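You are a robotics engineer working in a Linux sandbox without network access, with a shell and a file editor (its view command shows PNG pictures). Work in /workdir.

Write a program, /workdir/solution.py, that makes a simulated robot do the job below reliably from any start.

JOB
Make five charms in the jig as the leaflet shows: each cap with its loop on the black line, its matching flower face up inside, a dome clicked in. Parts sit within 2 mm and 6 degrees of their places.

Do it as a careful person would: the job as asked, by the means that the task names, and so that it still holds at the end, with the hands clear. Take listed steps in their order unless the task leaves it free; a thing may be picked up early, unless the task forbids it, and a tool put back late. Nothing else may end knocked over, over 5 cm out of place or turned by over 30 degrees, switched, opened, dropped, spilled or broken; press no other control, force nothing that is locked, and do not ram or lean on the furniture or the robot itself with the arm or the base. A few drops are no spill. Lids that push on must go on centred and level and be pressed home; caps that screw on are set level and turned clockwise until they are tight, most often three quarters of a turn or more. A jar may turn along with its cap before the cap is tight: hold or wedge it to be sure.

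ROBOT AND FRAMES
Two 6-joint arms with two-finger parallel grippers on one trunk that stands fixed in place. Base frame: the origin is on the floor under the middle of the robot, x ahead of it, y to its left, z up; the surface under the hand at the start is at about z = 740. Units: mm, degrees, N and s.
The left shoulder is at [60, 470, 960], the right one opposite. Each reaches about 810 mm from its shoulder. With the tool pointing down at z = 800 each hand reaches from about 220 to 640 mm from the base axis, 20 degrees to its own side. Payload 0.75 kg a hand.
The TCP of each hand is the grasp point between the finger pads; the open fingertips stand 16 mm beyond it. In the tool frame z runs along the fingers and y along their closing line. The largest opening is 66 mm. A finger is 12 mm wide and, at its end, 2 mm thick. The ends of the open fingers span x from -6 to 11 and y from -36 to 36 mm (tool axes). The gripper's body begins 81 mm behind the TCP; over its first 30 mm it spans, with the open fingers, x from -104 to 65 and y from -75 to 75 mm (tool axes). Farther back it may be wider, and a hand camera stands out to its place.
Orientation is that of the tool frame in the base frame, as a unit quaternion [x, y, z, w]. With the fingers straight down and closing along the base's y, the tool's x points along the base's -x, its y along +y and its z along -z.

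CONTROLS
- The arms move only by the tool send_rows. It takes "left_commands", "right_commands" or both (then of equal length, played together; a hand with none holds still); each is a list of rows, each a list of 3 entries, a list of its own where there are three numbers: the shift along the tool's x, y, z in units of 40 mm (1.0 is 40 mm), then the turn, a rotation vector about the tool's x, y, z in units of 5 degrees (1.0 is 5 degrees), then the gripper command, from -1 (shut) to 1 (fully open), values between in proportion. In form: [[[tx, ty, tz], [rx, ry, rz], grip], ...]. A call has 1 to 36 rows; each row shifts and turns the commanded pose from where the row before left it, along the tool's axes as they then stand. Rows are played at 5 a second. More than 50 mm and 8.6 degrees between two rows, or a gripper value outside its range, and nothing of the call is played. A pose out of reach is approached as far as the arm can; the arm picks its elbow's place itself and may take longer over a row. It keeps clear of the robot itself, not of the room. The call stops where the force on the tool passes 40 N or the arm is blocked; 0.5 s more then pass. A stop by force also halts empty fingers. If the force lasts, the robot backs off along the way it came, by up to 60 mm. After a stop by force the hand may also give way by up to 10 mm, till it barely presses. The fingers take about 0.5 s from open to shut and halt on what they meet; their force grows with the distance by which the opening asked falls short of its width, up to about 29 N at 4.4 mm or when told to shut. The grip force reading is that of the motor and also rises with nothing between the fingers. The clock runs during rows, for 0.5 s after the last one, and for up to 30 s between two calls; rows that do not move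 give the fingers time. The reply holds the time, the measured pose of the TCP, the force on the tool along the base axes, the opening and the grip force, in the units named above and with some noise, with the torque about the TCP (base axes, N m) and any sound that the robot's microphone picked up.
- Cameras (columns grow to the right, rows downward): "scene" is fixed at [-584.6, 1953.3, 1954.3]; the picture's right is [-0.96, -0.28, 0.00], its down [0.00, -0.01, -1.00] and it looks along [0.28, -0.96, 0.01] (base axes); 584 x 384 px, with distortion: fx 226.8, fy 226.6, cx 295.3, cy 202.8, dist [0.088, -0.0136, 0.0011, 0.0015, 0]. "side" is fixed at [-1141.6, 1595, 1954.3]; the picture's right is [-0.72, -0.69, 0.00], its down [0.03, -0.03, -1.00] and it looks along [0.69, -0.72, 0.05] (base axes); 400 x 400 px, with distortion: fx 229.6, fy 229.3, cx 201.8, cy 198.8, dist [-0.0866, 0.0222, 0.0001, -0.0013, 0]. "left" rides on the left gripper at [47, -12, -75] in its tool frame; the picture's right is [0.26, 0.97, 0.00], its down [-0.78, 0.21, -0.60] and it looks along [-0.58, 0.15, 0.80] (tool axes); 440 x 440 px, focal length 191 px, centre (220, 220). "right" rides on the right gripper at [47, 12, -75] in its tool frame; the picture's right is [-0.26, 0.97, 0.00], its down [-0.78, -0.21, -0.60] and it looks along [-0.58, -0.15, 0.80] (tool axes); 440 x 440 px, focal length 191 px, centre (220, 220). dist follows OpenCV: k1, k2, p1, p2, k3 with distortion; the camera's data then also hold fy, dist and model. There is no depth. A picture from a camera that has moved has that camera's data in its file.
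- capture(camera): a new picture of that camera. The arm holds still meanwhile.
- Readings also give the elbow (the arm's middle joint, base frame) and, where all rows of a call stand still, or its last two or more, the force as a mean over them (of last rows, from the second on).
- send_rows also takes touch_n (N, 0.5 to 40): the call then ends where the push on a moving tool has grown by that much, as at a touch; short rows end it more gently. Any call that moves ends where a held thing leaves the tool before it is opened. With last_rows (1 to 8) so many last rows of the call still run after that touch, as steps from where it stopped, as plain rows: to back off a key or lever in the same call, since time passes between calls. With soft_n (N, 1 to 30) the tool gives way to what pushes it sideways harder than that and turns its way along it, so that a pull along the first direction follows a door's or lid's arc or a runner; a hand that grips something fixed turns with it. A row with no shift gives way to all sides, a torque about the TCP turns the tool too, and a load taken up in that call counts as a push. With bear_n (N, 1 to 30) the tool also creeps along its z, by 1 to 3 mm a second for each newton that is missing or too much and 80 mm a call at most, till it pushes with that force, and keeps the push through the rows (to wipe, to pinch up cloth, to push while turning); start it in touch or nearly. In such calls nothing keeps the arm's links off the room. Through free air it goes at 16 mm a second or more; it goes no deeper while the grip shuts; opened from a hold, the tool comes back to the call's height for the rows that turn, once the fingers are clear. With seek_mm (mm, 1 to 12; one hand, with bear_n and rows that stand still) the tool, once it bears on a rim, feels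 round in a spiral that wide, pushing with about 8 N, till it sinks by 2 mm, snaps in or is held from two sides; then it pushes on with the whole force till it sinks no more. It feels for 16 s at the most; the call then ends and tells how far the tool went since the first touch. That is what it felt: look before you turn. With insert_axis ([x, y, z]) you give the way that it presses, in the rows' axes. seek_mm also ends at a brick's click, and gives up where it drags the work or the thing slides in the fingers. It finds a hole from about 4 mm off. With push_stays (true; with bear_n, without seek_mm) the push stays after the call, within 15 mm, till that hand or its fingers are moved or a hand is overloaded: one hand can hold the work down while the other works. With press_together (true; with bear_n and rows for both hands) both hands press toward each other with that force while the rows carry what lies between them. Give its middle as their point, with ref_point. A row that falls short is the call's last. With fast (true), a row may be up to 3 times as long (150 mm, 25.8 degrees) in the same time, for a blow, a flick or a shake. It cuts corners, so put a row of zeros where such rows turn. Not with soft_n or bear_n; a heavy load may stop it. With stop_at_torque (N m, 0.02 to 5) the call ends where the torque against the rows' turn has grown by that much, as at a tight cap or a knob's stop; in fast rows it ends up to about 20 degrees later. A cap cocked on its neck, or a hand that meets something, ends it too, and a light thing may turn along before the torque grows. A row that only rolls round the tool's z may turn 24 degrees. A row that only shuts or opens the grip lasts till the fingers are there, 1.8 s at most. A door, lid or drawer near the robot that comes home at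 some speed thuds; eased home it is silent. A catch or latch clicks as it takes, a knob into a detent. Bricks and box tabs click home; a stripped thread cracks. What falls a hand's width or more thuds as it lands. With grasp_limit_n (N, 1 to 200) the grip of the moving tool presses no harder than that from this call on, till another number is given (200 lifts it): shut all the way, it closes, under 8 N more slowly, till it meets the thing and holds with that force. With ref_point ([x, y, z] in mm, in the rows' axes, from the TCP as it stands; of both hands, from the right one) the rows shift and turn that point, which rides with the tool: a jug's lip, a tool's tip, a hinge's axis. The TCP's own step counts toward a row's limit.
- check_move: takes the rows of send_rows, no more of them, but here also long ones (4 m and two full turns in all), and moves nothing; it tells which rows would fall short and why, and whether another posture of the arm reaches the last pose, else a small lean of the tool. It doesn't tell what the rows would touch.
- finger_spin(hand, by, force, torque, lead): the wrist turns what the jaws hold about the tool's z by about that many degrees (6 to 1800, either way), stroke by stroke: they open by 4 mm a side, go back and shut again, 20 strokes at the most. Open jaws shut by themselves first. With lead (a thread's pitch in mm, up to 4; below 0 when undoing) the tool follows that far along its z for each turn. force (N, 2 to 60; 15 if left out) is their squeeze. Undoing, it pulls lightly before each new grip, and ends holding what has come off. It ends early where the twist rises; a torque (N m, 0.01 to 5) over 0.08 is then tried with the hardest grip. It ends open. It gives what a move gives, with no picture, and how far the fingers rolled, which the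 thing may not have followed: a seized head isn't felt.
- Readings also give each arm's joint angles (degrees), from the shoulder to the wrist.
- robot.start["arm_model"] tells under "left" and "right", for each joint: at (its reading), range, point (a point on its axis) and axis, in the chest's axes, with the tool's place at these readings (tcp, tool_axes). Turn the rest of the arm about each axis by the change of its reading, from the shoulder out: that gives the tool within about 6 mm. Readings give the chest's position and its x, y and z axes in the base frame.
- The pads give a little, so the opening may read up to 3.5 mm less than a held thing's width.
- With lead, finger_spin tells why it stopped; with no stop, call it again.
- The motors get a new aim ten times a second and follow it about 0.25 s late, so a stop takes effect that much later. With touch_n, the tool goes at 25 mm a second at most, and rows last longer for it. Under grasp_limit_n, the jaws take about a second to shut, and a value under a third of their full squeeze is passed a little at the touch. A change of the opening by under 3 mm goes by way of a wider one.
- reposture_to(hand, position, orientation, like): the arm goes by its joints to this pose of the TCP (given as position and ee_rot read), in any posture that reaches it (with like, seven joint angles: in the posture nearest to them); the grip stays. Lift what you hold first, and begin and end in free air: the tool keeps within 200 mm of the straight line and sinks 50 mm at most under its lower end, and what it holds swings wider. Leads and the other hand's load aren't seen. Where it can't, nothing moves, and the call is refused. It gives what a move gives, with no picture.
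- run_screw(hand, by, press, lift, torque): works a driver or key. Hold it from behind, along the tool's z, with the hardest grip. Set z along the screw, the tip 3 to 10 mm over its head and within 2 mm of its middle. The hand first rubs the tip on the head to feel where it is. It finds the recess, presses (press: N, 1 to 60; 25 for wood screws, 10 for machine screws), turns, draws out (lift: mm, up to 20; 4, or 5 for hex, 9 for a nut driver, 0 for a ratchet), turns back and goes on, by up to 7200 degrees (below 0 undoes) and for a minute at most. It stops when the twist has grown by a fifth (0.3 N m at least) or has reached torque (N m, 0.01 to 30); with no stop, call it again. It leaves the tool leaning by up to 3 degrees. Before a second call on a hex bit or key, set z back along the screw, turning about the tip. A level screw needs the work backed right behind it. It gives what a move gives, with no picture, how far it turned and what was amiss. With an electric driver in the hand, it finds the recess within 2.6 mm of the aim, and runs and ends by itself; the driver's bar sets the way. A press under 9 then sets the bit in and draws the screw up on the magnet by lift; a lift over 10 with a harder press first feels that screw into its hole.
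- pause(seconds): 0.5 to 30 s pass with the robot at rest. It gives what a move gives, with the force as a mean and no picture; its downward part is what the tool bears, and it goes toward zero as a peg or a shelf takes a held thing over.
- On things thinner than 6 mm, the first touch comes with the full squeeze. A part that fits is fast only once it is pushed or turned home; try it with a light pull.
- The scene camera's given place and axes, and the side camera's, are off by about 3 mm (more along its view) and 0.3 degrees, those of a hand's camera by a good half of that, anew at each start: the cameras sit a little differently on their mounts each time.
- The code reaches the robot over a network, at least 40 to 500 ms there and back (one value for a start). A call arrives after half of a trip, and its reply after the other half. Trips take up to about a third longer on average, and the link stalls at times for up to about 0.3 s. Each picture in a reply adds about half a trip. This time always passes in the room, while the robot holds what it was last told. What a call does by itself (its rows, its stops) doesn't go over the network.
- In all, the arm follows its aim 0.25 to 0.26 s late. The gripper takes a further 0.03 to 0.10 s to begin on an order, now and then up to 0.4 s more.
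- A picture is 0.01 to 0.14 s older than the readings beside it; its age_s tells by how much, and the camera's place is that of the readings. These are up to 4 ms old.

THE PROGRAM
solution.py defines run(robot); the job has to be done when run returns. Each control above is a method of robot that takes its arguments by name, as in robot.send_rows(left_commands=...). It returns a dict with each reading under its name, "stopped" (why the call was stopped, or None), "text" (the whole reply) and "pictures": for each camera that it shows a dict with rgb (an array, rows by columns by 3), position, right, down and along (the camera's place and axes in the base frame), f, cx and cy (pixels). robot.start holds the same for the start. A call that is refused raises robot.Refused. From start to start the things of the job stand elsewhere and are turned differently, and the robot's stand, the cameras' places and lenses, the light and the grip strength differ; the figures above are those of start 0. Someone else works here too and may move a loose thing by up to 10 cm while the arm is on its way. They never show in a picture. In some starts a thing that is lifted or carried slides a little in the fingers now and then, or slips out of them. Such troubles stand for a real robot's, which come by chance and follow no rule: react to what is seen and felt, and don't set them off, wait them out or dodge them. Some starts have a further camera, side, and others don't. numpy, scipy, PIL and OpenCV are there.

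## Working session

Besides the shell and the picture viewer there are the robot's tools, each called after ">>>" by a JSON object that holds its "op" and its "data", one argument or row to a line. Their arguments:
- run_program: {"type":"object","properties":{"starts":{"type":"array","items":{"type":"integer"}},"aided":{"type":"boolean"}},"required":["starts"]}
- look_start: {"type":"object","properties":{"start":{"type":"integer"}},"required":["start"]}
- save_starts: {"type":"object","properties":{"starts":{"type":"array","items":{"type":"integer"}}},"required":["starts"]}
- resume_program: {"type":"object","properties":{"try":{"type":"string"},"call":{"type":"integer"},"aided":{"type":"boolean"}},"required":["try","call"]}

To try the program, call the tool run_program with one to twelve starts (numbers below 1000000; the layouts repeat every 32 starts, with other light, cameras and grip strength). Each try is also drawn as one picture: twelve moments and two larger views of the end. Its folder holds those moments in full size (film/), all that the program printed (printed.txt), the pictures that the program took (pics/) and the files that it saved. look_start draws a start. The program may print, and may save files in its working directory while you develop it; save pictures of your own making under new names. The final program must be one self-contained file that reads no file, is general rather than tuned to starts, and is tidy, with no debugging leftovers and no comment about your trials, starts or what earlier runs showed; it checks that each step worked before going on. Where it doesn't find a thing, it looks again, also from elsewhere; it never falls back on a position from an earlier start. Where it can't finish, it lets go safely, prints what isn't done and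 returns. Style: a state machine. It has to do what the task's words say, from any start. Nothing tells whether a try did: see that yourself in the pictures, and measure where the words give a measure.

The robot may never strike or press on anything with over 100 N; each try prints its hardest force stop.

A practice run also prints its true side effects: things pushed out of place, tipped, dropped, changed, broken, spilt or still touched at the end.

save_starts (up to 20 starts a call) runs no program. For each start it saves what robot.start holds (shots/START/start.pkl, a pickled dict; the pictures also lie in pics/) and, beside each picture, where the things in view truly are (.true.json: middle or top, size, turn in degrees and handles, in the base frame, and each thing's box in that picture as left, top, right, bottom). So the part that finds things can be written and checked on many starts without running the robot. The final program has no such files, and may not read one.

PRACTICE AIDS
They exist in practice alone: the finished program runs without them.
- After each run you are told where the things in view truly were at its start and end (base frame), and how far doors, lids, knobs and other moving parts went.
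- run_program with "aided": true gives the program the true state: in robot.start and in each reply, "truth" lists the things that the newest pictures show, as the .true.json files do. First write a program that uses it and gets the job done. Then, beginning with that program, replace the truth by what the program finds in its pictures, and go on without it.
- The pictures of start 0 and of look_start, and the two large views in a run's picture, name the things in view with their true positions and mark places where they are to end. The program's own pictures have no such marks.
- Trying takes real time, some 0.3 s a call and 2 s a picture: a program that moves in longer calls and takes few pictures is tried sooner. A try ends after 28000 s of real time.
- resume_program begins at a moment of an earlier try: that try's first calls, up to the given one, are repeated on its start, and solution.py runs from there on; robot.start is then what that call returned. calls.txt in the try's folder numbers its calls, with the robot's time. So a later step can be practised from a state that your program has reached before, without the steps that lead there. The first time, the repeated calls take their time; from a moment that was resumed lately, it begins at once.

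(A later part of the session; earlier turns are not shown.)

```bash
cd /workdir && cat src/d_arm.py src/d_plan.py
```

```text
# ---------------------------------------------------------------------------- the arms

class Setback(Exception):
    """A step didn't work; the job can go on by looking again."""


def tip_of(tool):
    return carry(tool, TIP)


def tool_with_tip(axes, tip):
    return pose(axes, np.asarray(tip, float) - axes @ TIP)


class Arm:
    """One arm with its gripper and camera. All poses are true ones, by way of the calibration.

    Friction makes each joint stop short of its aim. That lag is learnt for both directions and added to
    the aim on the way; at the end the aim is put in the middle between them, so that the joint doesn't creep on.
    """
    SCATTER = np.array([0.06, 0.13, 0.18, 0.13, 0.22])  # of a joint's small step, degrees
    STIFFNESS = np.array([80.0, 230.0, 150.0, 30.0, 70.0, 12.0])  # N m per radian

    def __init__(self, robot, side, calibration, sounds):
        self.robot, self.side, self.calibration, self.sounds = robot, side, calibration, sounds
        self.mount, self.gains = None, np.ones(3)
        self.grip = FULL_OPENING
        self.lag = {1: np.array([0.3, 0.2, 0.55, 0.15, 0.1, 0.25]), -1: np.array([-0.3, -1.1, -0.15, -0.15, -0.3, -0.25])}
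        self.lessons = {1: np.zeros(6), -1: np.zeros(6)}
        self._read(robot.start)
        self.aim = self.q.copy()

    def _read(self, reply):
        read = pose(from_quaternion(reply[self.side + "_ee_rot"]), reply[self.side + "_position"])
        self.q = blend_readings(self.side, read, np.delete(reply[self.side + "_joint angles"], 2))
        self.opening = float(reply[self.side + "_width"])
        self.sounds.extend(line for line in reply["text"].splitlines() if line.startswith("heard"))

    @property
    def tool(self):
        return self.calibration.tool(self.side, self.q)

    @property
    def tip(self):
        return tip_of(self.tool)

    def joints(self, tool):
        return self.calibration.joints(self.side, tool)

    def look(self):
        picture = self.robot.capture(camera=self.side)["pictures"][self.side]
        u, _, v = np.linalg.svd(np.array([picture["right"], picture["down"], picture["along"]]).T)
        self.q = joints_at(self.side, pose(u @ v, picture["position"]) @ inverse(CAMERA_MOUNT[self.side]))
        view = View(picture, self.tool, CAMERA_MOUNT[self.side], self.opening, self.gains)
        if self.mount is None:
            self.mount = fit_mount(view, self.opening)
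        return view if self.mount is None else View(picture, self.tool, self.mount, self.opening, self.gains)

    def reposture(self, tool):
        """Goes to a pose in free air by the joints. Unlike rows, this also fixes what the commanded pose is."""
        aim = self.joints(tool) + self._lags()
        asked = tool_at(self.side, aim)
        self._read(self.robot.reposture_to(hand=self.side, position=asked[:3, 3].tolist(),
                                           orientation=to_quaternion(asked).tolist(), like=np.insert(aim, 2, 0).tolist()))
        self.aim = aim

    def play(self, aims, **options):
        """Sends these joint aims as rows."""
        rows = []
        for aim in aims:
            aim = np.r_[aim[:2], max(aim[2], 22.0), aim[3:]]
            step = difference(tool_at(self.side, self.aim), tool_at(self.side, aim))
            for parts in range(int(max(norm(step[:3]) / 42, norm(step[3:]) / 7.5)) + 1, 0, -1):
                following = self.aim + (aim - self.aim) / parts
                step = difference(tool_at(self.side, self.aim), tool_at(self.side, following))
                rows.append([(step[:3] / 40).tolist(), (step[3:] / 5).tolist(), 2 * self.grip / FULL_OPENING - 1])
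                self.aim = following
        for first in range(0, len(rows), 36):
            reply = self.robot.send_rows(**{self.side + "_commands": rows[first:first + 36]}, **options)
            self._read(reply)
            if reply["stopped"]:
                self.aim = self.q + (0 if "now the measured" in reply["text"] + reply["stopped"] else self._lags())
                raise Setback(f"the {self.side} arm was {reply['stopped']}")

    def set_grip(self, opening, **options):
        self.grip = float(np.clip(opening, 0.0, FULL_OPENING))
        self.play([self.aim], **options)

    def _lags(self, way=0):
        """The lags of joints that turn that way (1 or -1) or rest (0)."""
        return (self.lag[1] + self.lag[-1] + way * (self.lag[1] - self.lag[-1])) / 2

    def _arrive(self, aims, target, way, rate):
        """Plays aims that lead to the joint angles target, and learns from how far the joints miss them."""
        self.play(aims + [aims[-1], target + self._lags()])
        for w in (1, -1):
            share, fresh = np.abs(way) * np.where(way == w, 1.0, 0.4), 1 / (1 + self.lessons[w])
            self.lag[w] = self.lag[w] + share * np.maximum(rate, fresh) * np.clip(target - self.q, -0.45 - fresh, 0.45 + fresh)
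            self.lessons[w] += way == w

    def _line(self, start, goal, step, swing):
        """Poses from start to goal: the tip goes straight, and the hand turns the way its wrist allows."""
        ends = []
        for tool in (start, goal):
            ahead = bearing(wrist_of(self.side, tool))
            heading = ahead + wrap(heading_of(tool) - ahead)
            ends.append((tip_of(tool), heading, about_z(-heading) @ tool[:3, :3]))
        (p0, h0, r0), (p1, h1, r1) = ends
        tipping = turn_vector(r0.T @ r1)
        count = int(np.ceil(max(norm(p1 - p0) / step, np.hypot(h1 - h0, norm(tipping)) / swing))) + 1
        for s in np.arange(1, count + 1) / count:
            s = 0.5 * s + 0.5 * s * s * (3 - 2 * s)
            tool = tool_with_tip(about_z(h0 + s * (h1 - h0)) @ r0 @ turn(s * tipping), p0 + s * (p1 - p0))
            yield within_reach(self.side, tool, WRIST_REACH + 3)

    def move(self, *goals, step=30.0, swing=6.0):
        """Goes through the goals on straight lines, by at most about step mm and swing degrees a row."""
        aims, start, anchor, way = [], self.tool, self.q.copy(), np.zeros(6)
        for goal in goals:
            for tool in self._line(start, goal, step, swing):
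                q = self.joints(tool)
                going = np.abs(q - anchor) > 0.08
                way, anchor = np.where(going, np.sign(q - anchor), way), np.where(going, q, anchor)
                aims.append(q + self._lags(way))
            start = goal
        self._arrive(aims, q, way, 0.3)

    def travel(self, goal, level):
        """Goes to the goal with the tip no lower than level on the way, unless the goal is right beside it."""
        if flat_distance(self.tip, tip_of(goal)) < 15 and norm(difference(self.tool, goal)[3:]) < 15:
            self.move(goal, step=15.0)
        else:
            self.move(*(above(t, level - tip_of(t)[2]) for t in (self.tool, goal) if tip_of(t)[2] < level - 1), goal)

    def _slopes(self, point):
        """How a point that rides with the tool moves with each joint, in mm per degree."""
        return np.array([carry(self.calibration.tool(self.side, self.q + 0.01 * e), point) - carry(self.tool, point)
                         for e in np.eye(6)]).T / 0.01

    def pushes(self, point, direction, forces):
        """Presses ever harder, yielding after each force. The aims are those that load the soft joints
        as such a force at point does, so that the point doesn't wander sideways."""
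        slopes, start = self._slopes(point), carry(self.tool, point)
        per_newton = direction @ slopes * np.degrees(1) ** 2 / 1000 / self.STIFFNESS
        aim = self.q + self._lags(np.clip(per_newton / 0.05, -1, 1))
        for force in forces:
            moved = carry(self.tool, point) - start
            aside = moved - (moved @ direction) * direction
            aim[:3] -= 0.7 * np.linalg.solve(slopes[:, :3], aside)
            self.play([aim + force * per_newton] * 2)
            yield (carry(self.tool, point) - start) @ direction

    def _nudge(self, goal, point, tolerance):
        """The joint steps that best take out a small error. Each joint that moves adds scatter, so few do."""
        def error(q):
            tool = self.calibration.tool(self.side, q)
            return np.r_[(carry(goal, point) - carry(tool, point)) / tolerance, turn_vector(goal @ inverse(tool))[:2] / 1.3]
        now = error(self.q)
        slope = np.array([(now - error(self.q + 0.05 * e)) / 0.05 for e in np.eye(6)[:5]]).T
        options = []
        for joints in (list(c) for n in (1, 2, 3, 4, 5) for c in itertools.combinations(range(5), n)):
            steps = np.zeros(6)
            steps[joints] = np.linalg.solve(slope[:, joints].T @ slope[:, joints] + 0.3 * np.eye(len(joints)), slope[:, joints].T @ now)
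            cost = norm(now - slope @ steps[:5]) ** 2 + 0.5 * norm(slope[:, joints] * self.SCATTER[joints]) ** 2
            options.append((cost, steps))
        return min(options, key=lambda option: option[0])[1]

    def settle(self, goal, tolerance, point=TIP, spin=1.5, tries=8):
        """Corrects till point, which rides with the tool, is within tolerance (flat, upright) of its goal."""
        for attempt in range(tries + 1):
            error, twist = carry(goal, point) - carry(self.tool, point), difference(self.tool, goal)[3:]
            placed = np.hypot(*error[:2]) < tolerance[0] and abs(error[2]) < tolerance[1] and norm(twist[:2]) < 2.5
            if placed and abs(twist[2]) < spin or attempt == tries:
                return placed and abs(twist[2]) < spin
            steps = np.zeros(6) if placed else self._nudge(goal, point, np.array(tolerance)[[0, 0, 1]])
            left = difference(self.calibration.tool(self.side, self.q + steps), goal)[5]
            steps[5] = MIRROR[self.side] * left * (abs(left) > 0.6 * spin)
            self._arrive([self.q + steps + self._lags(np.sign(steps))], self.q + steps, np.sign(steps), 0.4)


# ---------------------------------------------------------------------------- choosing grips

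FINGER_FACE = np.array([(-6.4, 0, 0.6), (-1.3, 0, 15.6), (9.0, 0, 15.6), (11.4, 0, 0.6)])
FINGER_CORNERS = np.array([(9, 0, 15.6), (-1.3, 0, 15.6), (9, 2, 15.6), (-1.3, 2, 15.6), (10.5, 6, 7), (-4, 5, 7),
                           (12, 10, -2), (-7, 8, -2), (16.5, 26, -28), (-16, 20, -28), (25, 30, -48)])
BODY_CORNERS = np.array([(x, y, -81.0) for x in (-104, -20, 65) for y in (-75, -38, 0, 38, 75)])
LEANS = np.array([-18, -12, -6, 0, 6, 12, 18, 24, 29, 34, 38, 42, 46])
HEADINGS = np.arange(0, 360, 15)
TURNS = np.array([pose(about_z(heading)) for heading in HEADINGS])
CAP_HEADINGS = (45, 75, 105, 135, 225, 255, 285, 315)  # there a cap sits firmly between the pads, with its loop free
SPARE = 12.0  # how much wider than a part the fingers open beside it
TABLE, POST_LEVEL = 740.0, 17.0  # about the table's height, and that of the posts' tops over it


def grip_on(waist, toe, lean):
    """The tool's pose in a part's frame: the fingers' faces cross the waist right beside the part's middle."""
    axes = leaning(0, lean)
    heights = FINGER_FACE @ axes[2]
    heights += toe - waist - heights.min()
    crossings = [a + (b - a) * ha / (ha - hb) for a, b, ha, hb in zip(FINGER_FACE, FINGER_FACE[1:], heights, heights[1:])
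                 if ha * hb < 0]
    return pose(axes, (0, 0, waist) - axes @ np.mean(crossings, 0))


def hand_points(opening):
    fingers = FINGER_CORNERS + (0, opening / 2, 0)
    return np.vstack([fingers, fingers * (1, -1, 1), BODY_CORNERS])


def beyond(value, limit):
    return np.maximum(value - limit, 0.0)


def strain(arm, tools):
    """How awkward these poses are for the arm; infinite where they should not be asked for."""
    swing, shoulder, _, roll, pitch, spin = np.moveaxis(arm.joints(tools), -1, 0)
    reach = np.linalg.norm(wrist_of(arm.side, tools), axis=-1)
    possible = ((reach < WRIST_REACH) & (swing < MOST_SWING) & (shoulder < 73) & (pitch > 16) & (pitch < 118)
                & (np.abs(spin) < 162) & (tools[..., 2, 2] < -0.64) & (tools[..., 2, 0] < 0.42))
    cost = (beyond(reach, 540) / 5 + beyond(reach, 574) / 2 + beyond(swing, 58) + beyond(shoulder, 66)
            + beyond(30, pitch) / 2 + beyond(np.abs(spin), 145) / 2 + (spin / 110) ** 2 + (roll / 25) ** 2)
    return np.where(possible, cost, np.inf)


def jig_distance(jig, points):
    local = carry(inverse(jig), points)
    return np.hypot(np.linalg.norm(beyond(np.abs(local[..., :2]), JIG_HALF), axis=-1), beyond(local[..., 2], 0))


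def crowding(tools, opening, jig, others):
    """The cost of having the open hand near the jig, if one is given, or near the parts at these places."""
    points = hand_points(opening) @ np.swapaxes(tools[..., :3, :3], -1, -2) + tools[..., None, :3, 3]
    gap = np.full(points.shape[:-1], np.inf) if jig is None else jig_distance(jig, points)
    for other in others:
        beside = np.linalg.norm(points[..., :2] - other[:2], axis=-1)
        gap = np.minimum(gap, np.hypot(beyond(beside, 16), beyond(points[..., 2], other[2] + 7)))
    return beyond(7, gap.min(-1)) ** 2


def grips_on(waist, toe):
    """A table of grips over lean and heading."""
    return TURNS @ np.array([grip_on(waist, toe, lean) for lean in LEANS])[:, None]


def cheapest(costs):
    return np.unravel_index(np.argmin(costs), np.shape(costs))


def viewpoint(side, point, distance, swing=0.0, lean=None):
    """A pose from which the hand's camera sees point, with the tip about that distance from it."""
    if lean is None:
        lean = np.clip((flat_distance(point, SHOULDER[side]) - 520) / 4.5, 0, 32)
    axes = leaning(bearing(point - SHOULDER[side]) + swing, lean)
    return within_reach(side, tool_with_tip(axes, point - distance * axes[:, 2]), 565.0)


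class Routes:
    """The costs of all ways of bringing a part to its seat: at once, or by way of a spot on the table,
    where it is put down and taken anew. Tables run over arm, lean and heading."""

    def __init__(self, arms, part, seat, spots):
        self.arms, self.part, kind = arms, part, part.kind
        self.grips = grips_on(kind.waist, max(kind.toe, part.footing))
        self.handling = np.abs(LEANS)[:, None] / 3 + (LEANS[:, None] < 0) + 0.0 * HEADINGS
        self.seating = self._strains(seat)
        if kind is CAP:
            self.handling[:, ~np.isin(HEADINGS, CAP_HEADINGS)] = np.inf
        else:
            self.seating[:] = self.seating.min(2, keepdims=True)
        self.relaying = np.full_like(self.seating, np.inf)
        self.relays = np.array([pose(None, spot) @ TURNS for spot in spots]).reshape(-1, len(HEADINGS), 4, 4)
        self.onward = np.zeros(self.relays.shape[:2])
        for n, spot in enumerate(spots):
            table = self._strains(pose(None, spot))
            for k in range(len(HEADINGS)):
                there = np.roll(table, -k, 2)
                self.onward[n, k] = (there + self.handling + self.seating).min() + (40 if kind is FLOWER else 10)
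                self.relaying = np.minimum(self.relaying, there + self.onward[n, k])

    def _strains(self, t):
        return np.array([strain(self.arms[side], t @ self.grips) for side in SIDES])

    def best_grip(self, further_costs):
        """The arm and the tool's pose in the part's frame."""
        costs = self._strains(self.part.pose) + self.handling + np.minimum(self.seating, self.relaying) + further_costs
        side, lean, heading = cheapest(costs)
        if not np.isfinite(costs.min()):
            raise Setback("it lies out of reach")
        return SIDES[side], self.grips[lean, heading]

    def best_relay(self, arm, held):
        """The cost and the pose of putting the held part down on the table."""
        costs = np.minimum(self.onward, 999) + strain(arm, self.relays @ inverse(held))
        return (costs.min(), self.relays[cheapest(costs)]) if costs.size else (np.inf, None)
```

```bash
cd /workdir && sed -n 1,330p src/e_task.py
```

```text
# ---------------------------------------------------------------------------- the job

class State(Enum):
    """Each state has a method of Job by the same name, which returns the next state."""
    WAKE = auto()
    CALIBRATE = auto()
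    CHOOSE = auto()
    SEARCH = auto()
    APPROACH = auto()
    GRASP = auto()
    CARRY = auto()
    PLACE = auto()
    SET_DOWN = auto()
    CHECK_CAP = auto()
    CHECK_FLOWER = auto()
    CENTRE = auto()
    PRESS = auto()
    RECOVER = auto()
    FINISH = auto()
    DONE = auto()


@dataclass
class Charm:
    """What is known to be in one pocket."""
    cap: np.ndarray = None  # its pose in the jig's frame, once it sits there
    skew: float = 0.0  # how far its loop is off the line
    flower: bool = False
    dome: bool = False  # laid in
    clicked: bool = False
    reviewed: bool = False
    abandoned: bool = False

    def lacks(self, kind):
        return self.cap is None if kind is CAP else not self.flower if kind is FLOWER else not self.clicked


LEAFLET = [(0, CAP), (0, FLOWER), (0, DOME)] + [(pocket, kind) for kind in (CAP, FLOWER, DOME) for pocket in (1, 2, 3, 4)]
# Views of the jig that bring every joint into play: mm along it, distance, swing and lean.
CALIBRATION_VIEWS = ((0, 130, 0, 20), (-50, 90, 55, 12), (0, 120, 105, 0), (40, 130, 25, 28), (-40, 70, 0, 35),
                     (-30, 100, 0, -8), (30, 60, -25, 20), (50, 90, -55, 12), (0, 120, -105, 0))
SEARCH_POINTS = [np.array([x, y, TABLE + POST_LEVEL]) for x in (580, 450, 320) for y in range(-350, 351, 140)]
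RELAY_SPOTS = list(itertools.product((270, 300, 335, 370), range(-240, 241, 40)))
MOST_SETBACKS, MOST_STATES = 8, 900
MOST_SKEW = 3.8


def pocket_pose(pocket):
    return pose(None, (pocket_x(pocket), POCKET_Y, -POCKET_DEPTH))


class Job:
    def __init__(self, robot):
        self.robot, self.calibration = robot, Calibration()
        self.sounds = []  # heard since the last part was taken
        self.arms = {side: Arm(robot, side, self.calibration, self.sounds) for side in SIDES}
        self.arm = None  # the one in use; the other is parked
        self.calibrated = set()
        self.charms = [Charm() for _ in COLOURS]
        self.pocket, self.kind = LEAFLET[0]  # the step at hand
        self.setbacks = Counter()
        self.sightings, self.posts = [], []  # loose parts, and the places of emptied posts
        self.blanks = []  # places where a dome seemed to lie, but the fingers found none
        self.lost_at = None  # where the part of this step was last had
        self.part, self.grip = None, None  # the part at hand, and the tool's pose in its frame
        self.held = None  # its pose in the tool frame
        self.turn = TURNS[0]  # how a round part is to be turned in its seat
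        self.failed_grips = []
        self.jig = None  # as last seen by the arm in use

    def run(self):
        state, count = State.WAKE, 0
        while state is not State.DONE:
            count += 1
            try:
                state = getattr(self, state.name.lower())()
            except (Setback, self.robot.Refused, np.linalg.LinAlgError) as setback:
                self.complain(setback)
                state = State.DONE if state is State.FINISH else State.RECOVER
            if count > MOST_STATES and state is not State.DONE:
                state = State.FINISH
        self.report()

    def complain(self, trouble):
        print(f"{COLOURS[self.pocket].capitalize()} {self.kind.name}: {trouble}.")
        self.setbacks[self.pocket, self.kind] += 1

    def report(self):
        faults = [f"the {kind.name} of the {COLOURS[pocket]} charm" for pocket, kind in LEAFLET if self.charms[pocket].lacks(kind)]
        faults += [f"the {colour} cap's loop is off its line" for colour, charm in zip(COLOURS, self.charms) if abs(charm.skew) > 6]
        print("Not done: " + "; ".join(faults) + "." if faults else "All five charms are made.")

    # ------------------------------------------------------------------ moving and looking

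    @property
    def charm(self):
        return self.charms[self.pocket]

    @property
    def tries(self):
        """How often the step at hand has gone wrong."""
        return self.setbacks[self.pocket, self.kind]

    @property
    def filled(self):
        return [pocket for pocket, charm in enumerate(self.charms) if charm.cap is not None]

    @property
    def safe_level(self):
        """A height at which the fingertips and what they hold pass over everything."""
        if self.jig is None:
            return JIG_TOP + 50
        return max(carry(self.jig, (x, y, 0))[2] for x in (-140, 140) for y in (-36, 36)) + (24 if self.held is not None else 32)

    @staticmethod
    def parking(side):
        return tool_with_tip(leaning(30 * MIRROR[side], 0), (300, -330 * MIRROR[side], 900))

    def use(self, side):
        if self.arm is not None and self.arm.side != side:
            self.arm.travel(self.parking(self.arm.side), self.safe_level)
            self.jig = self.calibration.jig
        self.arm = self.arms[side]

    def go(self, goal):
        self.arm.travel(goal, self.safe_level)

    def look_at(self, point, distance, swing=0.0):
        """A view of point from the nearer arm, or from the one that holds a part."""
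        if self.held is None:
            self.use(min(SIDES, key=lambda side: flat_distance(point, SHOULDER[side]) - 40 * (self.arms[side] is self.arm)))
            self.arm.grip = FULL_OPENING
        goal = viewpoint(self.arm.side, point, distance, swing)
        self.go(goal if self.jig is None else above(goal, beyond(self.safe_level - 10, tip_of(goal)[2])))
        return self.arm.look()

    def see_jig(self, view):
        """Takes the jig's pose from this view if it shows there."""
        if self.held is not None:
            view.hide(carry(view.tool @ self.held, np.vstack([ring(17, 0, 12), ring(17, DOME_TOP, 12)])))
        fit = fit_jig(view, self.calibration.jig, self.filled)
        if fit is None or tilt_of(fit.pose) > 20 or abs(fit.pose[2, 3] - JIG_TOP) > 40:
            return False
        if self.calibration.jig is None:
            self.calibration.forget_jig(fit.pose)
        seen = inverse(view.tool) @ fit.pose
        self.calibration.learn(self.arm.side, self.arm.q, seen, fit.covariance)
        view.tool = self.arm.tool
        self.jig = view.tool @ seen
        return True

    def find_jig(self):
        last = np.array([420.0, 0.0, JIG_TOP]) if self.jig is None else self.jig[:3, 3]
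        for point in [last] + sorted(SEARCH_POINTS, key=lambda point: flat_distance(point, last)):
            if self.see_jig(self.look_at(point, 150)):
                return
        raise Setback("the jig isn't to be seen")

    def look_into_pocket(self, swing=0.0):
        """A close view of this step's pocket; with no swing, from where the hand is if that will do."""
        for _ in range(3):
            place = self.seat()[:3, 3]
            there = not swing and norm(self.arm.tip - place) < 45 and self.arm.opening > FULL_OPENING - 3
            view = self.arm.look() if there and flat_distance(self.arm.tip, place) < 12 else self.look_at(place, 35, swing)
            if not self.see_jig(view):
                self.find_jig()
            elif norm(self.seat()[:3, 3] - place) < 20:
                return view
        raise Setback("its pocket isn't to be seen")

    def pocket_at(self, place, within=7.0):
        """The pocket in or over which this place lies, if any."""
        return next((k for k in range(5) if flat_distance(place, (self.jig @ pocket_pose(k))[:3, 3]) < within), None)

    def footing_of(self, part):
        """The height of the surface round a part: it sits on a post, in a pocket or flat on something."""
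        if jig_distance(self.jig, part.place) < 5:
            return POCKET_DEPTH if part.kind is CAP and self.pocket_at(part.place) is not None else 0.0
        return 0.0 if part.place[2] < self.post_level(part.place) - 5.5 else -POST_HEIGHT

    def post_level(self, near):
        """The height of the posts' tops, on which nearly all parts begin."""
        places = sorted(self.posts + [part.place for part in self.sightings], key=lambda place: flat_distance(place, near))
        return np.median([place[2] for place in places[:9]]) if places else TABLE + POST_LEVEL

    def levels_at(self, point):
        """The heights at which a dropped part may lie there: the table's, the board's and the jig's."""
        posts = self.post_level(point)
        return [posts - POST_LEVEL, posts - POST_HEIGHT] + [self.jig[2, 3]] * int(jig_distance(self.jig, point) < 80)

    def is_loose(self, part):
        pocket = self.pocket_at(part.place)
        if pocket is not None and (pocket in self.filled or part.merit < 0.22):
            return False
        if part.kind is DOME and any(flat_distance(part.place, post) < 20 for post in self.posts):
            return False
        return -15 < part.place[2] - TABLE < 60

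    def note_parts(self, view, level=TABLE + POST_LEVEL):
        """Remembers the loose parts that this view shows, and returns them."""
        parts = list(filter(self.is_loose, spot_parts(view, level)))
        for part in parts:
            self.forget(part.place)
            self.sightings.append(part)
        for part in parts:
            part.footing = -POST_HEIGHT if part.kind is DOME else self.footing_of(part)
        return parts

    def forget(self, place):
        self.sightings = [other for other in self.sightings if flat_distance(other.place, place) > 22]

    def wanted(self, part):
        """Whether this is a part for the step at hand. A cap that holds its flower is spotted as a flower."""
        kind = FLOWER if self.kind is CAP and self.charm.flower else self.kind
        return part.kind is kind and (kind is DOME or part.colour == self.pocket)

    def strays(self, view, point):
        """The parts for this step that the view shows round point, at whatever height they lie."""
        if self.kind is not DOME:
            return [part for level in self.levels_at(point) for part in self.note_parts(view, level) if self.wanted(part)]
        taken = self.posts + [part.place for part in self.sightings]
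        return [dome for dome in spot_loose_domes(view, point, self.levels_at(point))
                if self.pocket_at(dome.place) is None and all(flat_distance(dome.place, place) > 10 for place in taken)
                and all(flat_distance(dome.place, place) > 4 for place in self.blanks)]

    def take_up(self, part):
        """Makes a sighting the part at hand."""
        if part.kind is not self.kind:
            part = Part(CAP, part.colour, above(part.pose, -FLOOR), part.merit, part.footing, FLOOR + FLOWER_TOP)
            part.footing = self.footing_of(part)
        self.part = part
        return State.APPROACH

    def see_seated(self, view, cap):
        """The cap as this view shows it, if it sits in the pocket that it was thought to be in."""
        pocket = self.pocket_at(cap.place, 20.0)
        if pocket is None:
            return None
        place = self.jig @ pocket_pose(pocket)
        seen = seated_cap(view, replace(cap, pose=place @ pose(about_z(difference(place, cap.pose)[5]))))
        if seen is None or norm(difference(place, seen)[:2]) > 2.2:
            return None
        return replace(cap, pose=seen, footing=POCKET_DEPTH, turn_known=True)

    def see_part(self, view):
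        """Takes the pose of the part at hand from this view; the part may have been moved meanwhile."""
        part = self.part
        if jig_distance(self.jig, part.place) < 5:
            in_jig = inverse(self.jig) @ part.pose
            self.see_jig(view)
            part.pose = self.jig @ in_jig
            if part.footing > 0 and (seated := self.see_seated(view, part)) is not None:
                self.part = seated
                return
        seen = refit(view, part, LEVEL, 10)
        on_sight = part.kind is DOME and part.footing >= 0
        if seen is None or not on_sight and not looks_right(view, replace(part, pose=seen)):
            self.forget(part.place)
            parts = list(filter(self.wanted, self.note_parts(view)))
            if not parts:
                self.lost_at = part.place
                raise Setback("it isn't where it was seen")
            self.take_up(min(parts, key=lambda other: flat_distance(other.place, part.place)))
            part, seen = self.part, self.part.pose
        part.pose = seen
        if part.kind is not DOME and part.footing <= 0:
            part.footing = self.footing_of(part)
        if part.footing < 0:
            part.pose = pose(about_z(bearing(seen[:3, 0])), part.place)
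        elif part.kind is not DOME and (tipped := refit(view, part, TIPPED, 0)) is not None and tilt_of(tipped) > 4:
            part.pose = tipped
        if part.kind is CAP and (turned := find_loop(view, part.pose)) is not None:
            part.pose, part.turn_known = turned, True

    def heard_click(self):
        return any("snap" in sound for sound in self.sounds)

    def holding(self):
        return self.held is not None and self.arm.opening > self.kind.width - 5

    def see_held(self, view):
        """Takes the part's pose in the fingers from this view, as it may have slid there."""
        if not self.holding():
            raise Setback("it has slipped from the fingers")
        part = replace(self.part, pose=view.tool @ self.held, footing=0.0)
        firm, slid = refit(view, part, HELD, 3), None
        if self.kind is not DOME:
            slid = refit(view, part, TIPPED, 8)
        if slid is not None and (firm is None or norm(difference(firm, slid)[:3]) > 2 or norm(difference(firm, slid)[3:5]) > 6):
            firm = slid
        if firm is None:
            return
        if self.kind is CAP and (turned := find_loop(view, firm, 2)) is not None:
            firm = turned
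        self.held = inverse(view.tool) @ firm

    # ------------------------------------------------------------------ planning

    def seat(self):
        """Where the part of this step belongs, as the pose of the cap's underside."""
        cap = self.charm.cap
        return self.jig @ (pocket_pose(self.pocket) if cap is None else cap)

    def routes(self):
        spots = [np.r_[spot, self.post_level(spot) - POST_LEVEL] for spot in RELAY_SPOTS]
        spots = [spot for spot in spots if jig_distance(self.jig, spot) > 65
                 and all(flat_distance(spot, other.place) > 60 for other in self.sightings if other is not self.part)]
        return Routes(self.arms, self.part, self.seat(), spots)

    def plan_grip(self):
        part, routes = self.part, self.routes()
        others = [other.place for other in self.sightings if flat_distance(other.place, part.place) > 22]
        others += [post - (0, 0, 7) for post in self.posts if flat_distance(post, part.place) > 12]
        others = [place for place in others if flat_distance(place, part.place) < 70]
        tools, off_jig = part.pose @ routes.grips, jig_distance(self.jig, part.place) > 5
        below_jig = off_jig and carry(inverse(self.jig), part.place)[2] < -6
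        costs = crowding(tools, part.kind.width + SPARE, self.jig if below_jig else None, others)
        costs = np.array([costs + off_jig * np.degrees(np.abs(tools[..., 2, 1])) + 1.5 * (side != self.arm.side) for side in SIDES])
        for side, failed in self.failed_grips:
            costs[SIDES.index(side)] += 4 * (np.linalg.norm(tools[..., :3, :3] - failed[:3, :3], axis=(-1, -2)) < 0.4)
        side, self.grip = routes.best_grip(costs)
        self.use(side)

    def release_pose(self, turn):
        """The tool's pose that holds the part over its seat, with the fingers just clear of the jig or the cap's rim."""
        tool = inverse(self.held)
        lift = self.kind.clearance - carry(tool, hand_points(self.kind.width + 4))[:, 2].min()
        return self.seat() @ turn @ above(tool, max(lift, 1.0))
```

```bash
cd /workdir && sed -n 331,660p src/e_task.py; cat spy.py; cat sp.py; cat ed.py; cat dev.py
```

```text
    def reach_seat(self, grips, further_costs=0.0):
        """Hovers over the seat by the easiest of these grips and returns it, once a picture shows the seat there."""
        for _ in range(3):
            seat = self.seat()
            costs = [strain(arm, seat @ grips) + np.abs(LEANS)[:, None] / 2 + 4 * (arm is not self.arm) + further_costs
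                     + np.linalg.norm((seat @ grips - self.arm.tool)[..., :3, :3], axis=(-1, -2)) for arm in self.arms.values()]
            if not np.isfinite(np.min(costs)):
                break
            side, lean, heading = cheapest(costs)
            self.use(SIDES[side])
            self.arm.grip = FULL_OPENING
            self.go(above(seat @ grips[lean, heading], 18))
            if not self.see_jig(self.arm.look()):
                self.find_jig()
            elif norm(self.seat()[:3, 3] - seat[:3, 3]) < 10:
                return grips[lean, heading]
        raise Setback("the hand doesn't get to its pocket")

    # ------------------------------------------------------------------ states

    def wake(self):
        for side, arm in self.arms.items():
            arm.reposture(self.parking(side))
            arm.set_grip(FULL_OPENING)
            arm.look()
        return State.CALIBRATE

    def calibrate(self):
        """Each arm looks at the jig from many poses, which shows how it differs from its readings."""
        if self.jig is None:
            self.find_jig()
        side = self.arm.side if self.arm.side not in self.calibrated else next(s for s in SIDES if s not in self.calibrated)
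        self.use(side)
        gains, misses = [], 0
        for along, distance, swing, lean in CALIBRATION_VIEWS:
            goal = viewpoint(side, carry(self.jig, (along, 0, 0)), distance, swing, lean)
            if not np.isfinite(strain(self.arm, goal)):
                continue
            self.go(goal)
            view = self.arm.look()
            if self.see_jig(view):
                gains.append(colour_gains(view, self.jig))
                if len(gains) > 3:
                    self.note_parts(view)
            elif (misses := misses + 1) == 2:
                self.find_jig()
                self.use(side)
        if len(gains) < 4 or self.arm.mount is None:
            raise Setback(f"the {side} camera shows too little of the jig or of its own fingers")
        gains = [gain for gain in gains if gain is not None]
        self.arm.gains = self.arm.gains * (np.median(gains, 0) if gains else 1)
        self.calibrated.add(side)
        return State.CHOOSE if len(self.calibrated) == 2 else State.CALIBRATE

    def choose(self):
        """Goes on with the leaflet's first open step; when none is left, each charm gets a last look."""
        self.part, self.lost_at, self.failed_grips = None, None, []
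        for self.pocket, self.kind in LEAFLET:
            if self.charm.lacks(self.kind) and not self.charm.abandoned:
                return State.PRESS if self.kind is DOME and self.charm.dome else State.SEARCH
        for self.pocket, charm in enumerate(self.charms):
            if not charm.reviewed and not charm.abandoned:
                charm.reviewed = True
                return State.CHECK_CAP
        return State.FINISH

    def search(self):
        """Finds the part for this step: round where it was lost, if it was; else among those seen so far; else anywhere."""
        if self.lost_at is not None:
            centre, self.lost_at = np.r_[self.lost_at[:2], TABLE + POST_LEVEL], None
            for point in centre + np.vstack([np.zeros(3), ring(65, 0, 4)]):
                view = self.look_at(point, 70)
                self.see_jig(view)
                if parts := self.strays(view, point):
                    return self.take_up(parts[0])
        for point in [None] + sorted(SEARCH_POINTS, key=lambda point: (-point[0], MIRROR[self.arm.side] * point[1])):
            parts = []
            if point is not None:
                point = point + about_z(100 * self.tries) @ (45 * bool(self.tries), 0, 0)
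                view = self.look_at(point, (100, 70, 130)[self.tries % 3], (0, 30, -30)[self.tries % 3])
                self.see_jig(view)
                self.note_parts(view)
                parts = self.strays(view, point) if self.tries else []
            known = sorted(filter(self.wanted, self.sightings),
                           key=lambda part: flat_distance(part.place, self.seat()[:3, 3]) if part.kind is DOME else -part.merit)
            if known + parts:
                return self.take_up((known + parts)[0])
        raise Setback("it isn't to be seen")

    def approach(self):
        """Hovers over the part, looking and planning anew till the picture agrees with the plan."""
        planned, height = None, 40.0
        for _ in range(7):
            before = self.part.pose
            if planned is None:
                self.plan_grip()
                planned = before
            self.arm.grip = FULL_OPENING
            self.go(above(before @ self.grip, height))
            view = self.arm.look()
            self.note_parts(view)
            self.see_part(view)
            change = difference(planned, self.part.pose)
            if self.kind is CAP and not self.part.turn_known:
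                self.failed_grips.append((self.arm.side, before @ self.grip))
                planned = None
            elif norm(change[:3]) > 12 or norm(change[3:]) > 8:
                planned = None
            elif height < 25 and norm(difference(before, self.part.pose)[:3]) < 4:
                return State.GRASP
            height = 18.0 if norm(self.part.place - before[:3, 3]) < 30 else 40.0
        raise Setback("the pictures of it don't agree")

    def grasp(self):
        arm, part = self.arm, self.part
        goal, flat = part.pose @ self.grip, part.footing >= part.kind.toe - 0.5
        self.failed_grips.append((arm.side, goal))
        arm.grip, self.lost_at = part.kind.width + SPARE, part.place
        if flat:  # the fingertips come to rest on the surface, where friction would keep them from shifting
            arm.move(above(goal, 4), step=8.0)
            arm.settle(above(goal, 4), (1.0, 1.5), tries=4)
            goal = above(goal, -0.5 * min(len(self.failed_grips), 4))
            arm.move(goal, step=3.0)
            arm.settle(goal, (2.0, 0.7), tries=2)
        else:
            arm.move(above(goal, 6), goal, step=8.0)
            arm.settle(goal, (0.9, 0.7))
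        if flat_distance(arm.tip, tip_of(goal)) > 3.5 or arm.tip[2] - tip_of(goal)[2] > 3.5 + 2 * flat:
            raise Setback("the fingers don't get round it")
        arm.set_grip(0, grasp_limit_n=part.kind.squeeze)
        self.forget(part.place)
        if part.footing < 0 or part.place[2] > self.post_level(part.place) - 7 and jig_distance(self.jig, part.place) > 5:
            self.posts.append(part.place)
        if abs(arm.opening - part.kind.width + 0.5) > 2.5:
            if part.kind is DOME and len(self.failed_grips) > 1:
                self.blanks.append(part.place)
            arm.set_grip(part.kind.width + SPARE)
            raise Setback("the fingers missed it")
        self.held = inverse(arm.tool) @ part.pose
        self.held[1, 3] = 0.0
        self.failed_grips = []
        self.sounds.clear()
        arm.move(above(arm.tool, 25), step=10.0)
        self.see_held(arm.look())
        return State.CARRY

    def carry(self):
        """Brings the part over its seat, till the picture shows both where they are expected."""
        for _ in range(4):
            turns = TURNS[:1] if self.kind is CAP else TURNS
            tools = self.release_pose(turns)
            costs = strain(self.arm, tools) + np.linalg.norm((tools - self.arm.tool)[:, :3, :3], axis=(1, 2))
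            if costs.min() > 14 and self.routes().best_relay(self.arm, self.held)[0] + 8 < costs.min():
                return State.SET_DOWN
            if not np.isfinite(costs.min()):
                raise Setback("there is no way to its place")
            self.turn, goal = turns[np.argmin(costs)], tools[np.argmin(costs)]
            self.go(above(goal, 16))
            view = self.arm.look()
            self.see_held(view)
            if not self.see_jig(view):
                self.find_jig()
                continue
            change = difference(goal, self.release_pose(self.turn))
            if norm(change[:3]) < 7 and norm(change[3:]) < 6:
                return State.PLACE
        raise Setback("the pictures of its place don't agree")

    def place(self):
        arm, goal, middle = self.arm, self.release_pose(self.turn), self.held[:3, 3]
        arm.move(above(goal, 4), step=8.0)
        arm.settle(above(goal, 4), (1.5, 1.8), middle, tries=3)
        arm.move(goal, step=3.0)
        arm.settle(goal, (0.8 if self.kind is CAP else 0.6, 1.2), middle, 1.5 if self.kind is CAP else 5.0, tries=12)
        if not self.holding():
            raise Setback("it has slipped from the fingers")
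        if flat_distance(carry(arm.tool, middle), carry(goal, middle)) > 1.3:
            raise Setback("the hand doesn't come to rest over its place")
        self.let_go()
        if self.kind is not DOME:
            return State.CHECK_CAP if self.kind is CAP else State.CHECK_FLOWER
        self.charm.dome, self.charm.clicked = True, self.heard_click()
        return State.CHECK_CAP if self.charm.clicked else State.PRESS

    def let_go(self):
        arm = self.arm
        self.lost_at, self.held = arm.tip, None
        arm.set_grip(self.kind.width + 8)
        arm.move(above(arm.tool, 22), step=10.0)
        arm.set_grip(FULL_OPENING)

    def set_down(self):
        """Puts the part on the table, turned so that a new grip can bring it to its seat."""
        arm, (cost, spot) = self.arm, self.routes().best_relay(self.arm, self.held)
        if not np.isfinite(cost):
            raise Setback("there is no free spot to put it down")
        goal = spot @ inverse(self.held)
        self.go(above(goal, 12))
        arm.settle(above(goal, 12), (3.0, 2.0), tries=2)
        for height in np.arange(8.0, -18.0, -3.0):
            arm.move(above(goal, height), step=3.0)
            if arm.tip[2] - tip_of(goal)[2] > height + 3.0:
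                break
        if not self.holding():
            raise Setback("it has slipped from the fingers")
        self.part = replace(self.part, pose=arm.tool @ self.held, footing=0.0)
        self.let_go()
        return State.CHOOSE if self.charm.abandoned else State.APPROACH

    def check_cap(self):
        """Looks whether the cap sits in its pocket with its loop on the line; in doubt, from more than one side."""
        charm, caps, skews = self.charm, [], []
        for swing in (0.0, 40.0, -40.0):
            view = self.look_into_pocket(swing)
            place = self.jig @ pocket_pose(self.pocket)
            cap = self.see_seated(view, Part(CAP, self.pocket, place, 1.0, lining=FLOOR + FLOWER_TOP * charm.flower))
            if cap is not None:
                caps.append(cap)
                skews.append(difference(place, cap.pose)[5])
                if abs(np.median(skews)) < MOST_SKEW - 0.8 or len(skews) > 1 and np.abs(skews).min() > MOST_SKEW:
                    break
        self.kind, self.lost_at, charm.cap = CAP, place[:3, 3], None
        if not caps:
            self.complain("it isn't in its pocket")
            return State.SEARCH if self.tries <= MOST_SETBACKS else State.RECOVER
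        charm.skew = float(np.median(skews))
        if abs(charm.skew) > MOST_SKEW and self.tries < (MOST_SETBACKS - 2 if abs(charm.skew) > 5 else 3):
            self.complain(f"its loop is {abs(charm.skew):.0f} degrees off the line")
            return self.take_up(caps[-1])
        charm.cap = pose(None, np.r_[carry(inverse(self.jig), caps[-1].place)[:2], -POCKET_DEPTH])
        return State.CHOOSE

    def check_flower(self):
        """Looks whether the flower lies face up in its cap. One edge may still be up: the dome will flatten it."""
        view = self.look_into_pocket()
        seat = self.seat() @ pose(None, (0, 0, FLOOR + 1))
        flower = refit(view, Part(FLOWER, self.pocket, seat), ASKEW, 14)
        if flower is not None and shows_flower(view, flower, self.pocket) and flat_distance(flower[:3, 3], seat[:3, 3]) > 3.5:
            self.complain("it lies on the cap's rim")
            return State.CENTRE if self.tries <= MOST_SETBACKS else State.RECOVER
        self.charm.flower = bool(shows_flower(view, seat, self.pocket))
        self.lost_at = seat[:3, 3]
        return State.CHOOSE if self.charm.flower else State.SEARCH

    def centre(self):
        """Shifts a flower or a dome off the cap's rim by closing the fingers round it, each time from other sides."""
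        across = 20 * np.abs(np.sin(np.radians(HEADINGS - 90 * self.tries)))
        grip = self.reach_seat(grips_on(RIM + 1.0, RIM + 0.3), across)
        arm, goal = self.arm, self.seat() @ grip
        arm.grip = 52.0
        arm.move(above(goal, 8), goal, step=8.0)
        arm.settle(goal, (0.8, 0.6), spin=5.0)
        arm.set_grip(self.kind.width + 0.5, grasp_limit_n=5)
        arm.play([arm.aim] * 5)
        self.let_go()
        return State.CHECK_FLOWER if self.kind is FLOWER else State.PRESS

    def press(self):
        """Presses the dome's top with the shut fingertips till it clicks."""
        top = DOME.seat + DOME_TOP
        grip = self.reach_seat(grips_on(top + 0.3, top))
        arm, seat = self.arm, self.seat()
        goal, point = seat @ grip, carry(inverse(grip), (0, 0, top))
        arm.set_grip(7.0, grasp_limit_n=200)
        arm.move(above(goal, 8), above(goal, 3.5), step=8.0)
        arm.settle(above(goal, 3.5), (1.0, 1.0), point, 5.0)
        for sunk in arm.pushes(point, -seat[:3, 2], (2, 4, 6, 8, 10, 12, 15, 18, 22)):
            self.charm.clicked = self.heard_click()
            if self.charm.clicked or sunk > 7.5:
                break
        arm.move(above(arm.tool, 22), step=10.0)
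        arm.set_grip(FULL_OPENING)
        if self.charm.clicked:
            return State.CHECK_CAP
        if sunk > 7.5:
            self.charm.dome, self.lost_at = False, seat[:3, 3]
            raise Setback("there is none in the cap")
        self.complain("it hasn't clicked")
        return State.CENTRE if self.tries <= MOST_SETBACKS else State.RECOVER

    def recover(self):
        """Gets the hand into free air after a setback, and decides how to go on."""
        given_up = self.tries > MOST_SETBACKS
        if self.tries > MOST_SETBACKS + 3 or given_up and len(self.calibrated) < 2:
            return State.FINISH
        self.charm.abandoned |= given_up
        if self.arm is None:
            return State.WAKE
        arm = self.arm
        if self.held is not None and not self.holding():
            self.lost_at, self.held = arm.tip, None
            if self.kind is DOME and flat_distance(self.lost_at, self.seat()[:3, 3]) < 8:
                self.charm.dome = True
        elif self.held is None and arm.opening > 10:
            arm.grip = min(arm.opening + 6, FULL_OPENING)
        arm.move(above(arm.tool, max(10.0, self.safe_level + 15 - arm.tip[2])), step=12.0)
        arm.reposture(within_reach(arm.side, above(arm.tool, 15), 570.0))
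        if len(self.calibrated) < 2:
            return State.CALIBRATE
        if self.held is not None:
            return State.SET_DOWN if given_up else State.CARRY
        if given_up or not self.charm.lacks(self.kind) or self.kind is DOME and self.charm.dome:
            return State.CHOOSE
        if self.kind is not DOME and self.lost_at is not None and flat_distance(self.lost_at, self.seat()[:3, 3]) < 30:
            return State.CHECK_CAP if self.kind is CAP else State.CHECK_FLOWER
        return State.SEARCH

    def finish(self):
        if self.arm is not None:
            if self.holding():
                self.arm.move(above(self.arm.tool, TABLE + 35 - self.arm.tip[2]), step=8.0)
                self.let_go()
            self.go(self.parking(self.arm.side))
        return State.DONE


def run(robot):
    Job(robot).run()


# ---- development log
import pickle,time as _time,traceback as _tb
np.set_printoptions(precision=2,suppress=True,linewidth=170)
SPY=[];TAG=[''];JOB=[None];NOW=[0.0]
_read0,_look0,_init0=Arm._read,Arm.look,Job.__init__
def _truth(r):
    t=r.get('truth')
    if not t: return None
    if isinstance(t,dict): t=t.get('things',t)
    try: return [(x['name'],x['centre'],x['yaw'],x.get('tilt')) for x in t if any(k in x['name'] for k in ('cap','disc','dome','jig'))]
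    except Exception: return t
LAST=[None]
def _read1(a,r):
    _read0(a,r);s=a.side;NOW[0]=r['time']
    if hasattr(a,'aim'): SPY.append(dict(what='rows',tag=TAG[0],side=s,t=r['time'],real=_time.time(),aim=a.aim.copy(),q=a.q,lag={k:v.copy() for k,v in a.lag.items()},tool=a.tool,f=np.array(r[s+'_ft_force']),tq=np.array(r[s+'_ft_torque']),w=a.opening,gf=r[s+'_grasp_force'],grip=a.grip,stopped=r['stopped'],truth=_truth(r),text='\n'.join(l for l in r['text'].splitlines() if not l.startswith(('left_','right_','time','chest','head pan','right joints','left joints')))))
def _look1(a):
    v=_look0(a);j=JOB[0];p=j.part
    SPY.append(dict(what='look',tag=TAG[0],side=a.side,t=NOW[0],real=_time.time(),q=a.q,tool=v.tool,w=a.opening,rgb=cv2.imencode('.png',(v.rgb/a.gains).round().clip(0,255).astype('u1'))[1],gains=a.gains,mount=v.mount,jig=j.jig,cal=a.calibration.state.copy(),pocket=j.pocket,kind=j.kind.name,held=j.held,part=None if p is None else p.pose,footing=None if p is None else p.footing,cap=j.charm.cap,truth=LAST[0],flower=j.charm.flower,filled=[k for k,c in enumerate(j.charms) if c.cap is not None]));return v
class _Robot:
    def __init__(s,r): s.r=r
    def __getattr__(s,k): return getattr(s.r,k)
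    def capture(s,**k):
        x=s.r.capture(**k);LAST[0]=_truth(x);NOW[0]=x.get('time',NOW[0]);return x
def _init1(j,robot): JOB[0]=j;_init0(j,_Robot(robot))
Arm._read,Arm.look,Job.__init__=_read1,_look1,_init1
def note(*a): SPY.append(dict(what='note',tag=TAG[0],t=NOW[0],text=' '.join(str(x) for x in a)))
_print=print
def print(*a): note('PRINT',*a);_print(f'[{NOW[0]:.0f}]',*a)
def _wrap(name):
    f=getattr(Job,name)
    def g(j):
        TAG[0]=name;note('>',name,COLOURS[j.pocket],j.kind.name);r=f(j)
        if name=='approach' and r is State.GRASP: T=j.part.pose@j.grip;note('  ',j.arm.side,'at',j.part.place.round(0),'foot',j.part.footing,'tilt',round(tilt_of(j.part.pose)),'lean',round(np.degrees(np.arcsin(-T[2,0]))),'reach',round(norm(wrist_of(j.arm.side,T))),'q',joints_at(j.arm.side,T).round(0))
        if name=='carry' and r is State.PLACE: T=j.release_pose(j.turn);note('   reach',round(norm(wrist_of(j.arm.side,T))),'q',joints_at(j.arm.side,T).round(0))
        return r
    setattr(Job,name,g)
for _n in 'wake calibrate choose search approach grasp carry place set_down check_cap check_flower centre press recover finish'.split(): _wrap(_n)
_held0=Job.see_held
def _held1(j,v):
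    b=j.held;_held0(j,v);note('   held',difference(b,j.held),j.arm.opening)
Job.see_held=_held1
_settle0=Arm.settle
def _settle1(a,goal,tol,point=TIP,*x,**k):
    n=len(SPY);e0=carry(a.tool,point)-carry(goal,point);r=_settle0(a,goal,tol,point,*x,**k);note('   settle',r,len(SPY)-n,e0,carry(a.tool,point)-carry(goal,point));return r
Arm.settle=_settle1
_seated0=seated_cap
def seated_cap(v,cap):
    r=_seated0(v,cap);note('   seated',None if r is None else difference(JOB[0].jig@pocket_pose(cap.colour),r));return r
_run0=run
def run(robot):
    t0=_time.time();c0=_time.process_time()
    try: _run0(robot)
    except Exception: print(_tb.format_exc()[-1200:])
    finally:
        pickle.dump(SPY,open('spy.pkl','wb'));open('notes.txt','w').write('\n'.join(f"{l['t']:6.1f} {l['text']}" for l in SPY if l['what']=='note'))
        _print('sim',NOW[0],'real',round(_time.time()-t0),'cpu',round(_time.process_time()-c0),'calls',sum(l['what']=='rows' for l in SPY),'looks',sum(l['what']=='look' for l in SPY))
from dev import *
def load(run):
    return pickle.load(open(glob.glob(f'/workdir/runs/{run}/spy.pkl')[0],'rb'))
def view_of(l):
    rgb=cv2.imdecode(l['rgb'],1)
    return View(dict(rgb=rgb,f=l.get('f',191.0),cx=220,cy=220),l['tool'],l['mount'],l['w'],l['gains'])
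def looks(L,t0=0,t1=1e9,tag=None): return [l for l in L if l['what']=='look' and t0<=l['t']<=t1 and (tag is None or l['tag']==tag)]
def rows(L,t0=0,t1=1e9,tag=None): return [l for l in L if l['what']=='rows' and t0<=l['t']<=t1 and (tag is None or l['tag']==tag)]
def sub(path,a,b,n=1):
    s=open(path).read();assert s.count(a)>=1,(path,a);open(path,'w').write(s.replace(a,b) if n==0 else s.replace(a,b,n))
def between(path,a,b):
    s=open(path).read();i=s.index(a);return s[i:s.index(b,i)] if b else s[i:]
def span(path,a,b,new): sub(path,between(path,a,b),new)
G,V,C,A,P,T=('src/'+n+'.py' for n in 'a_geom b_view c_parts d_arm d_plan e_task'.split())
import pickle,glob,json,sys,time
for _f in sorted(glob.glob('/workdir/src/[a-e]_*.py')): exec(compile(open(_f).read(),_f,'exec'))
np.set_printoptions(precision=2,suppress=True,linewidth=170)
def show(view,pts=(),scale=2,box=None,mask=False,gamma=1):
    img=np.clip(view.rgb,0,255).copy()
    if gamma!=1: img=255*(img/255)**gamma
    if mask: img[view.free==0]=img[view.free==0]*.6+np.array([60,0,60])
    im=cv2.resize(img.astype('u1')[...,::-1],None,fx=scale,fy=scale,interpolation=cv2.INTER_CUBIC).copy()
    for uv,col in pts:
        for u,v in np.clip(uv,-999,999): cv2.circle(im,(int((u+.5)*scale*16),int((v+.5)*scale*16)),12,col,-1,cv2.LINE_AA,4)
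    if box is not None:
        w=round((box[2]-box[0])*scale);h=round((box[3]-box[1])*scale)
        im=cv2.warpAffine(im,np.float32([[1,0,-int(box[0]*scale)],[0,1,-int(box[1]*scale)]]),(w,h))
    return im
def label(im,t): cv2.putText(im,str(t),(2,12),0,.4,(0,255,255),1);return im
def grid(ims,cols):
    ims=ims+[0*ims[0]]*(-len(ims)%cols)
    return np.vstack([np.hstack(ims[i:i+cols]) for i in range(0,len(ims),cols)])
def campose(p):
    u,_,v=np.linalg.svd(np.array([p['right'],p['down'],p['along']]).T);return pose(u@v,p['position'])
```

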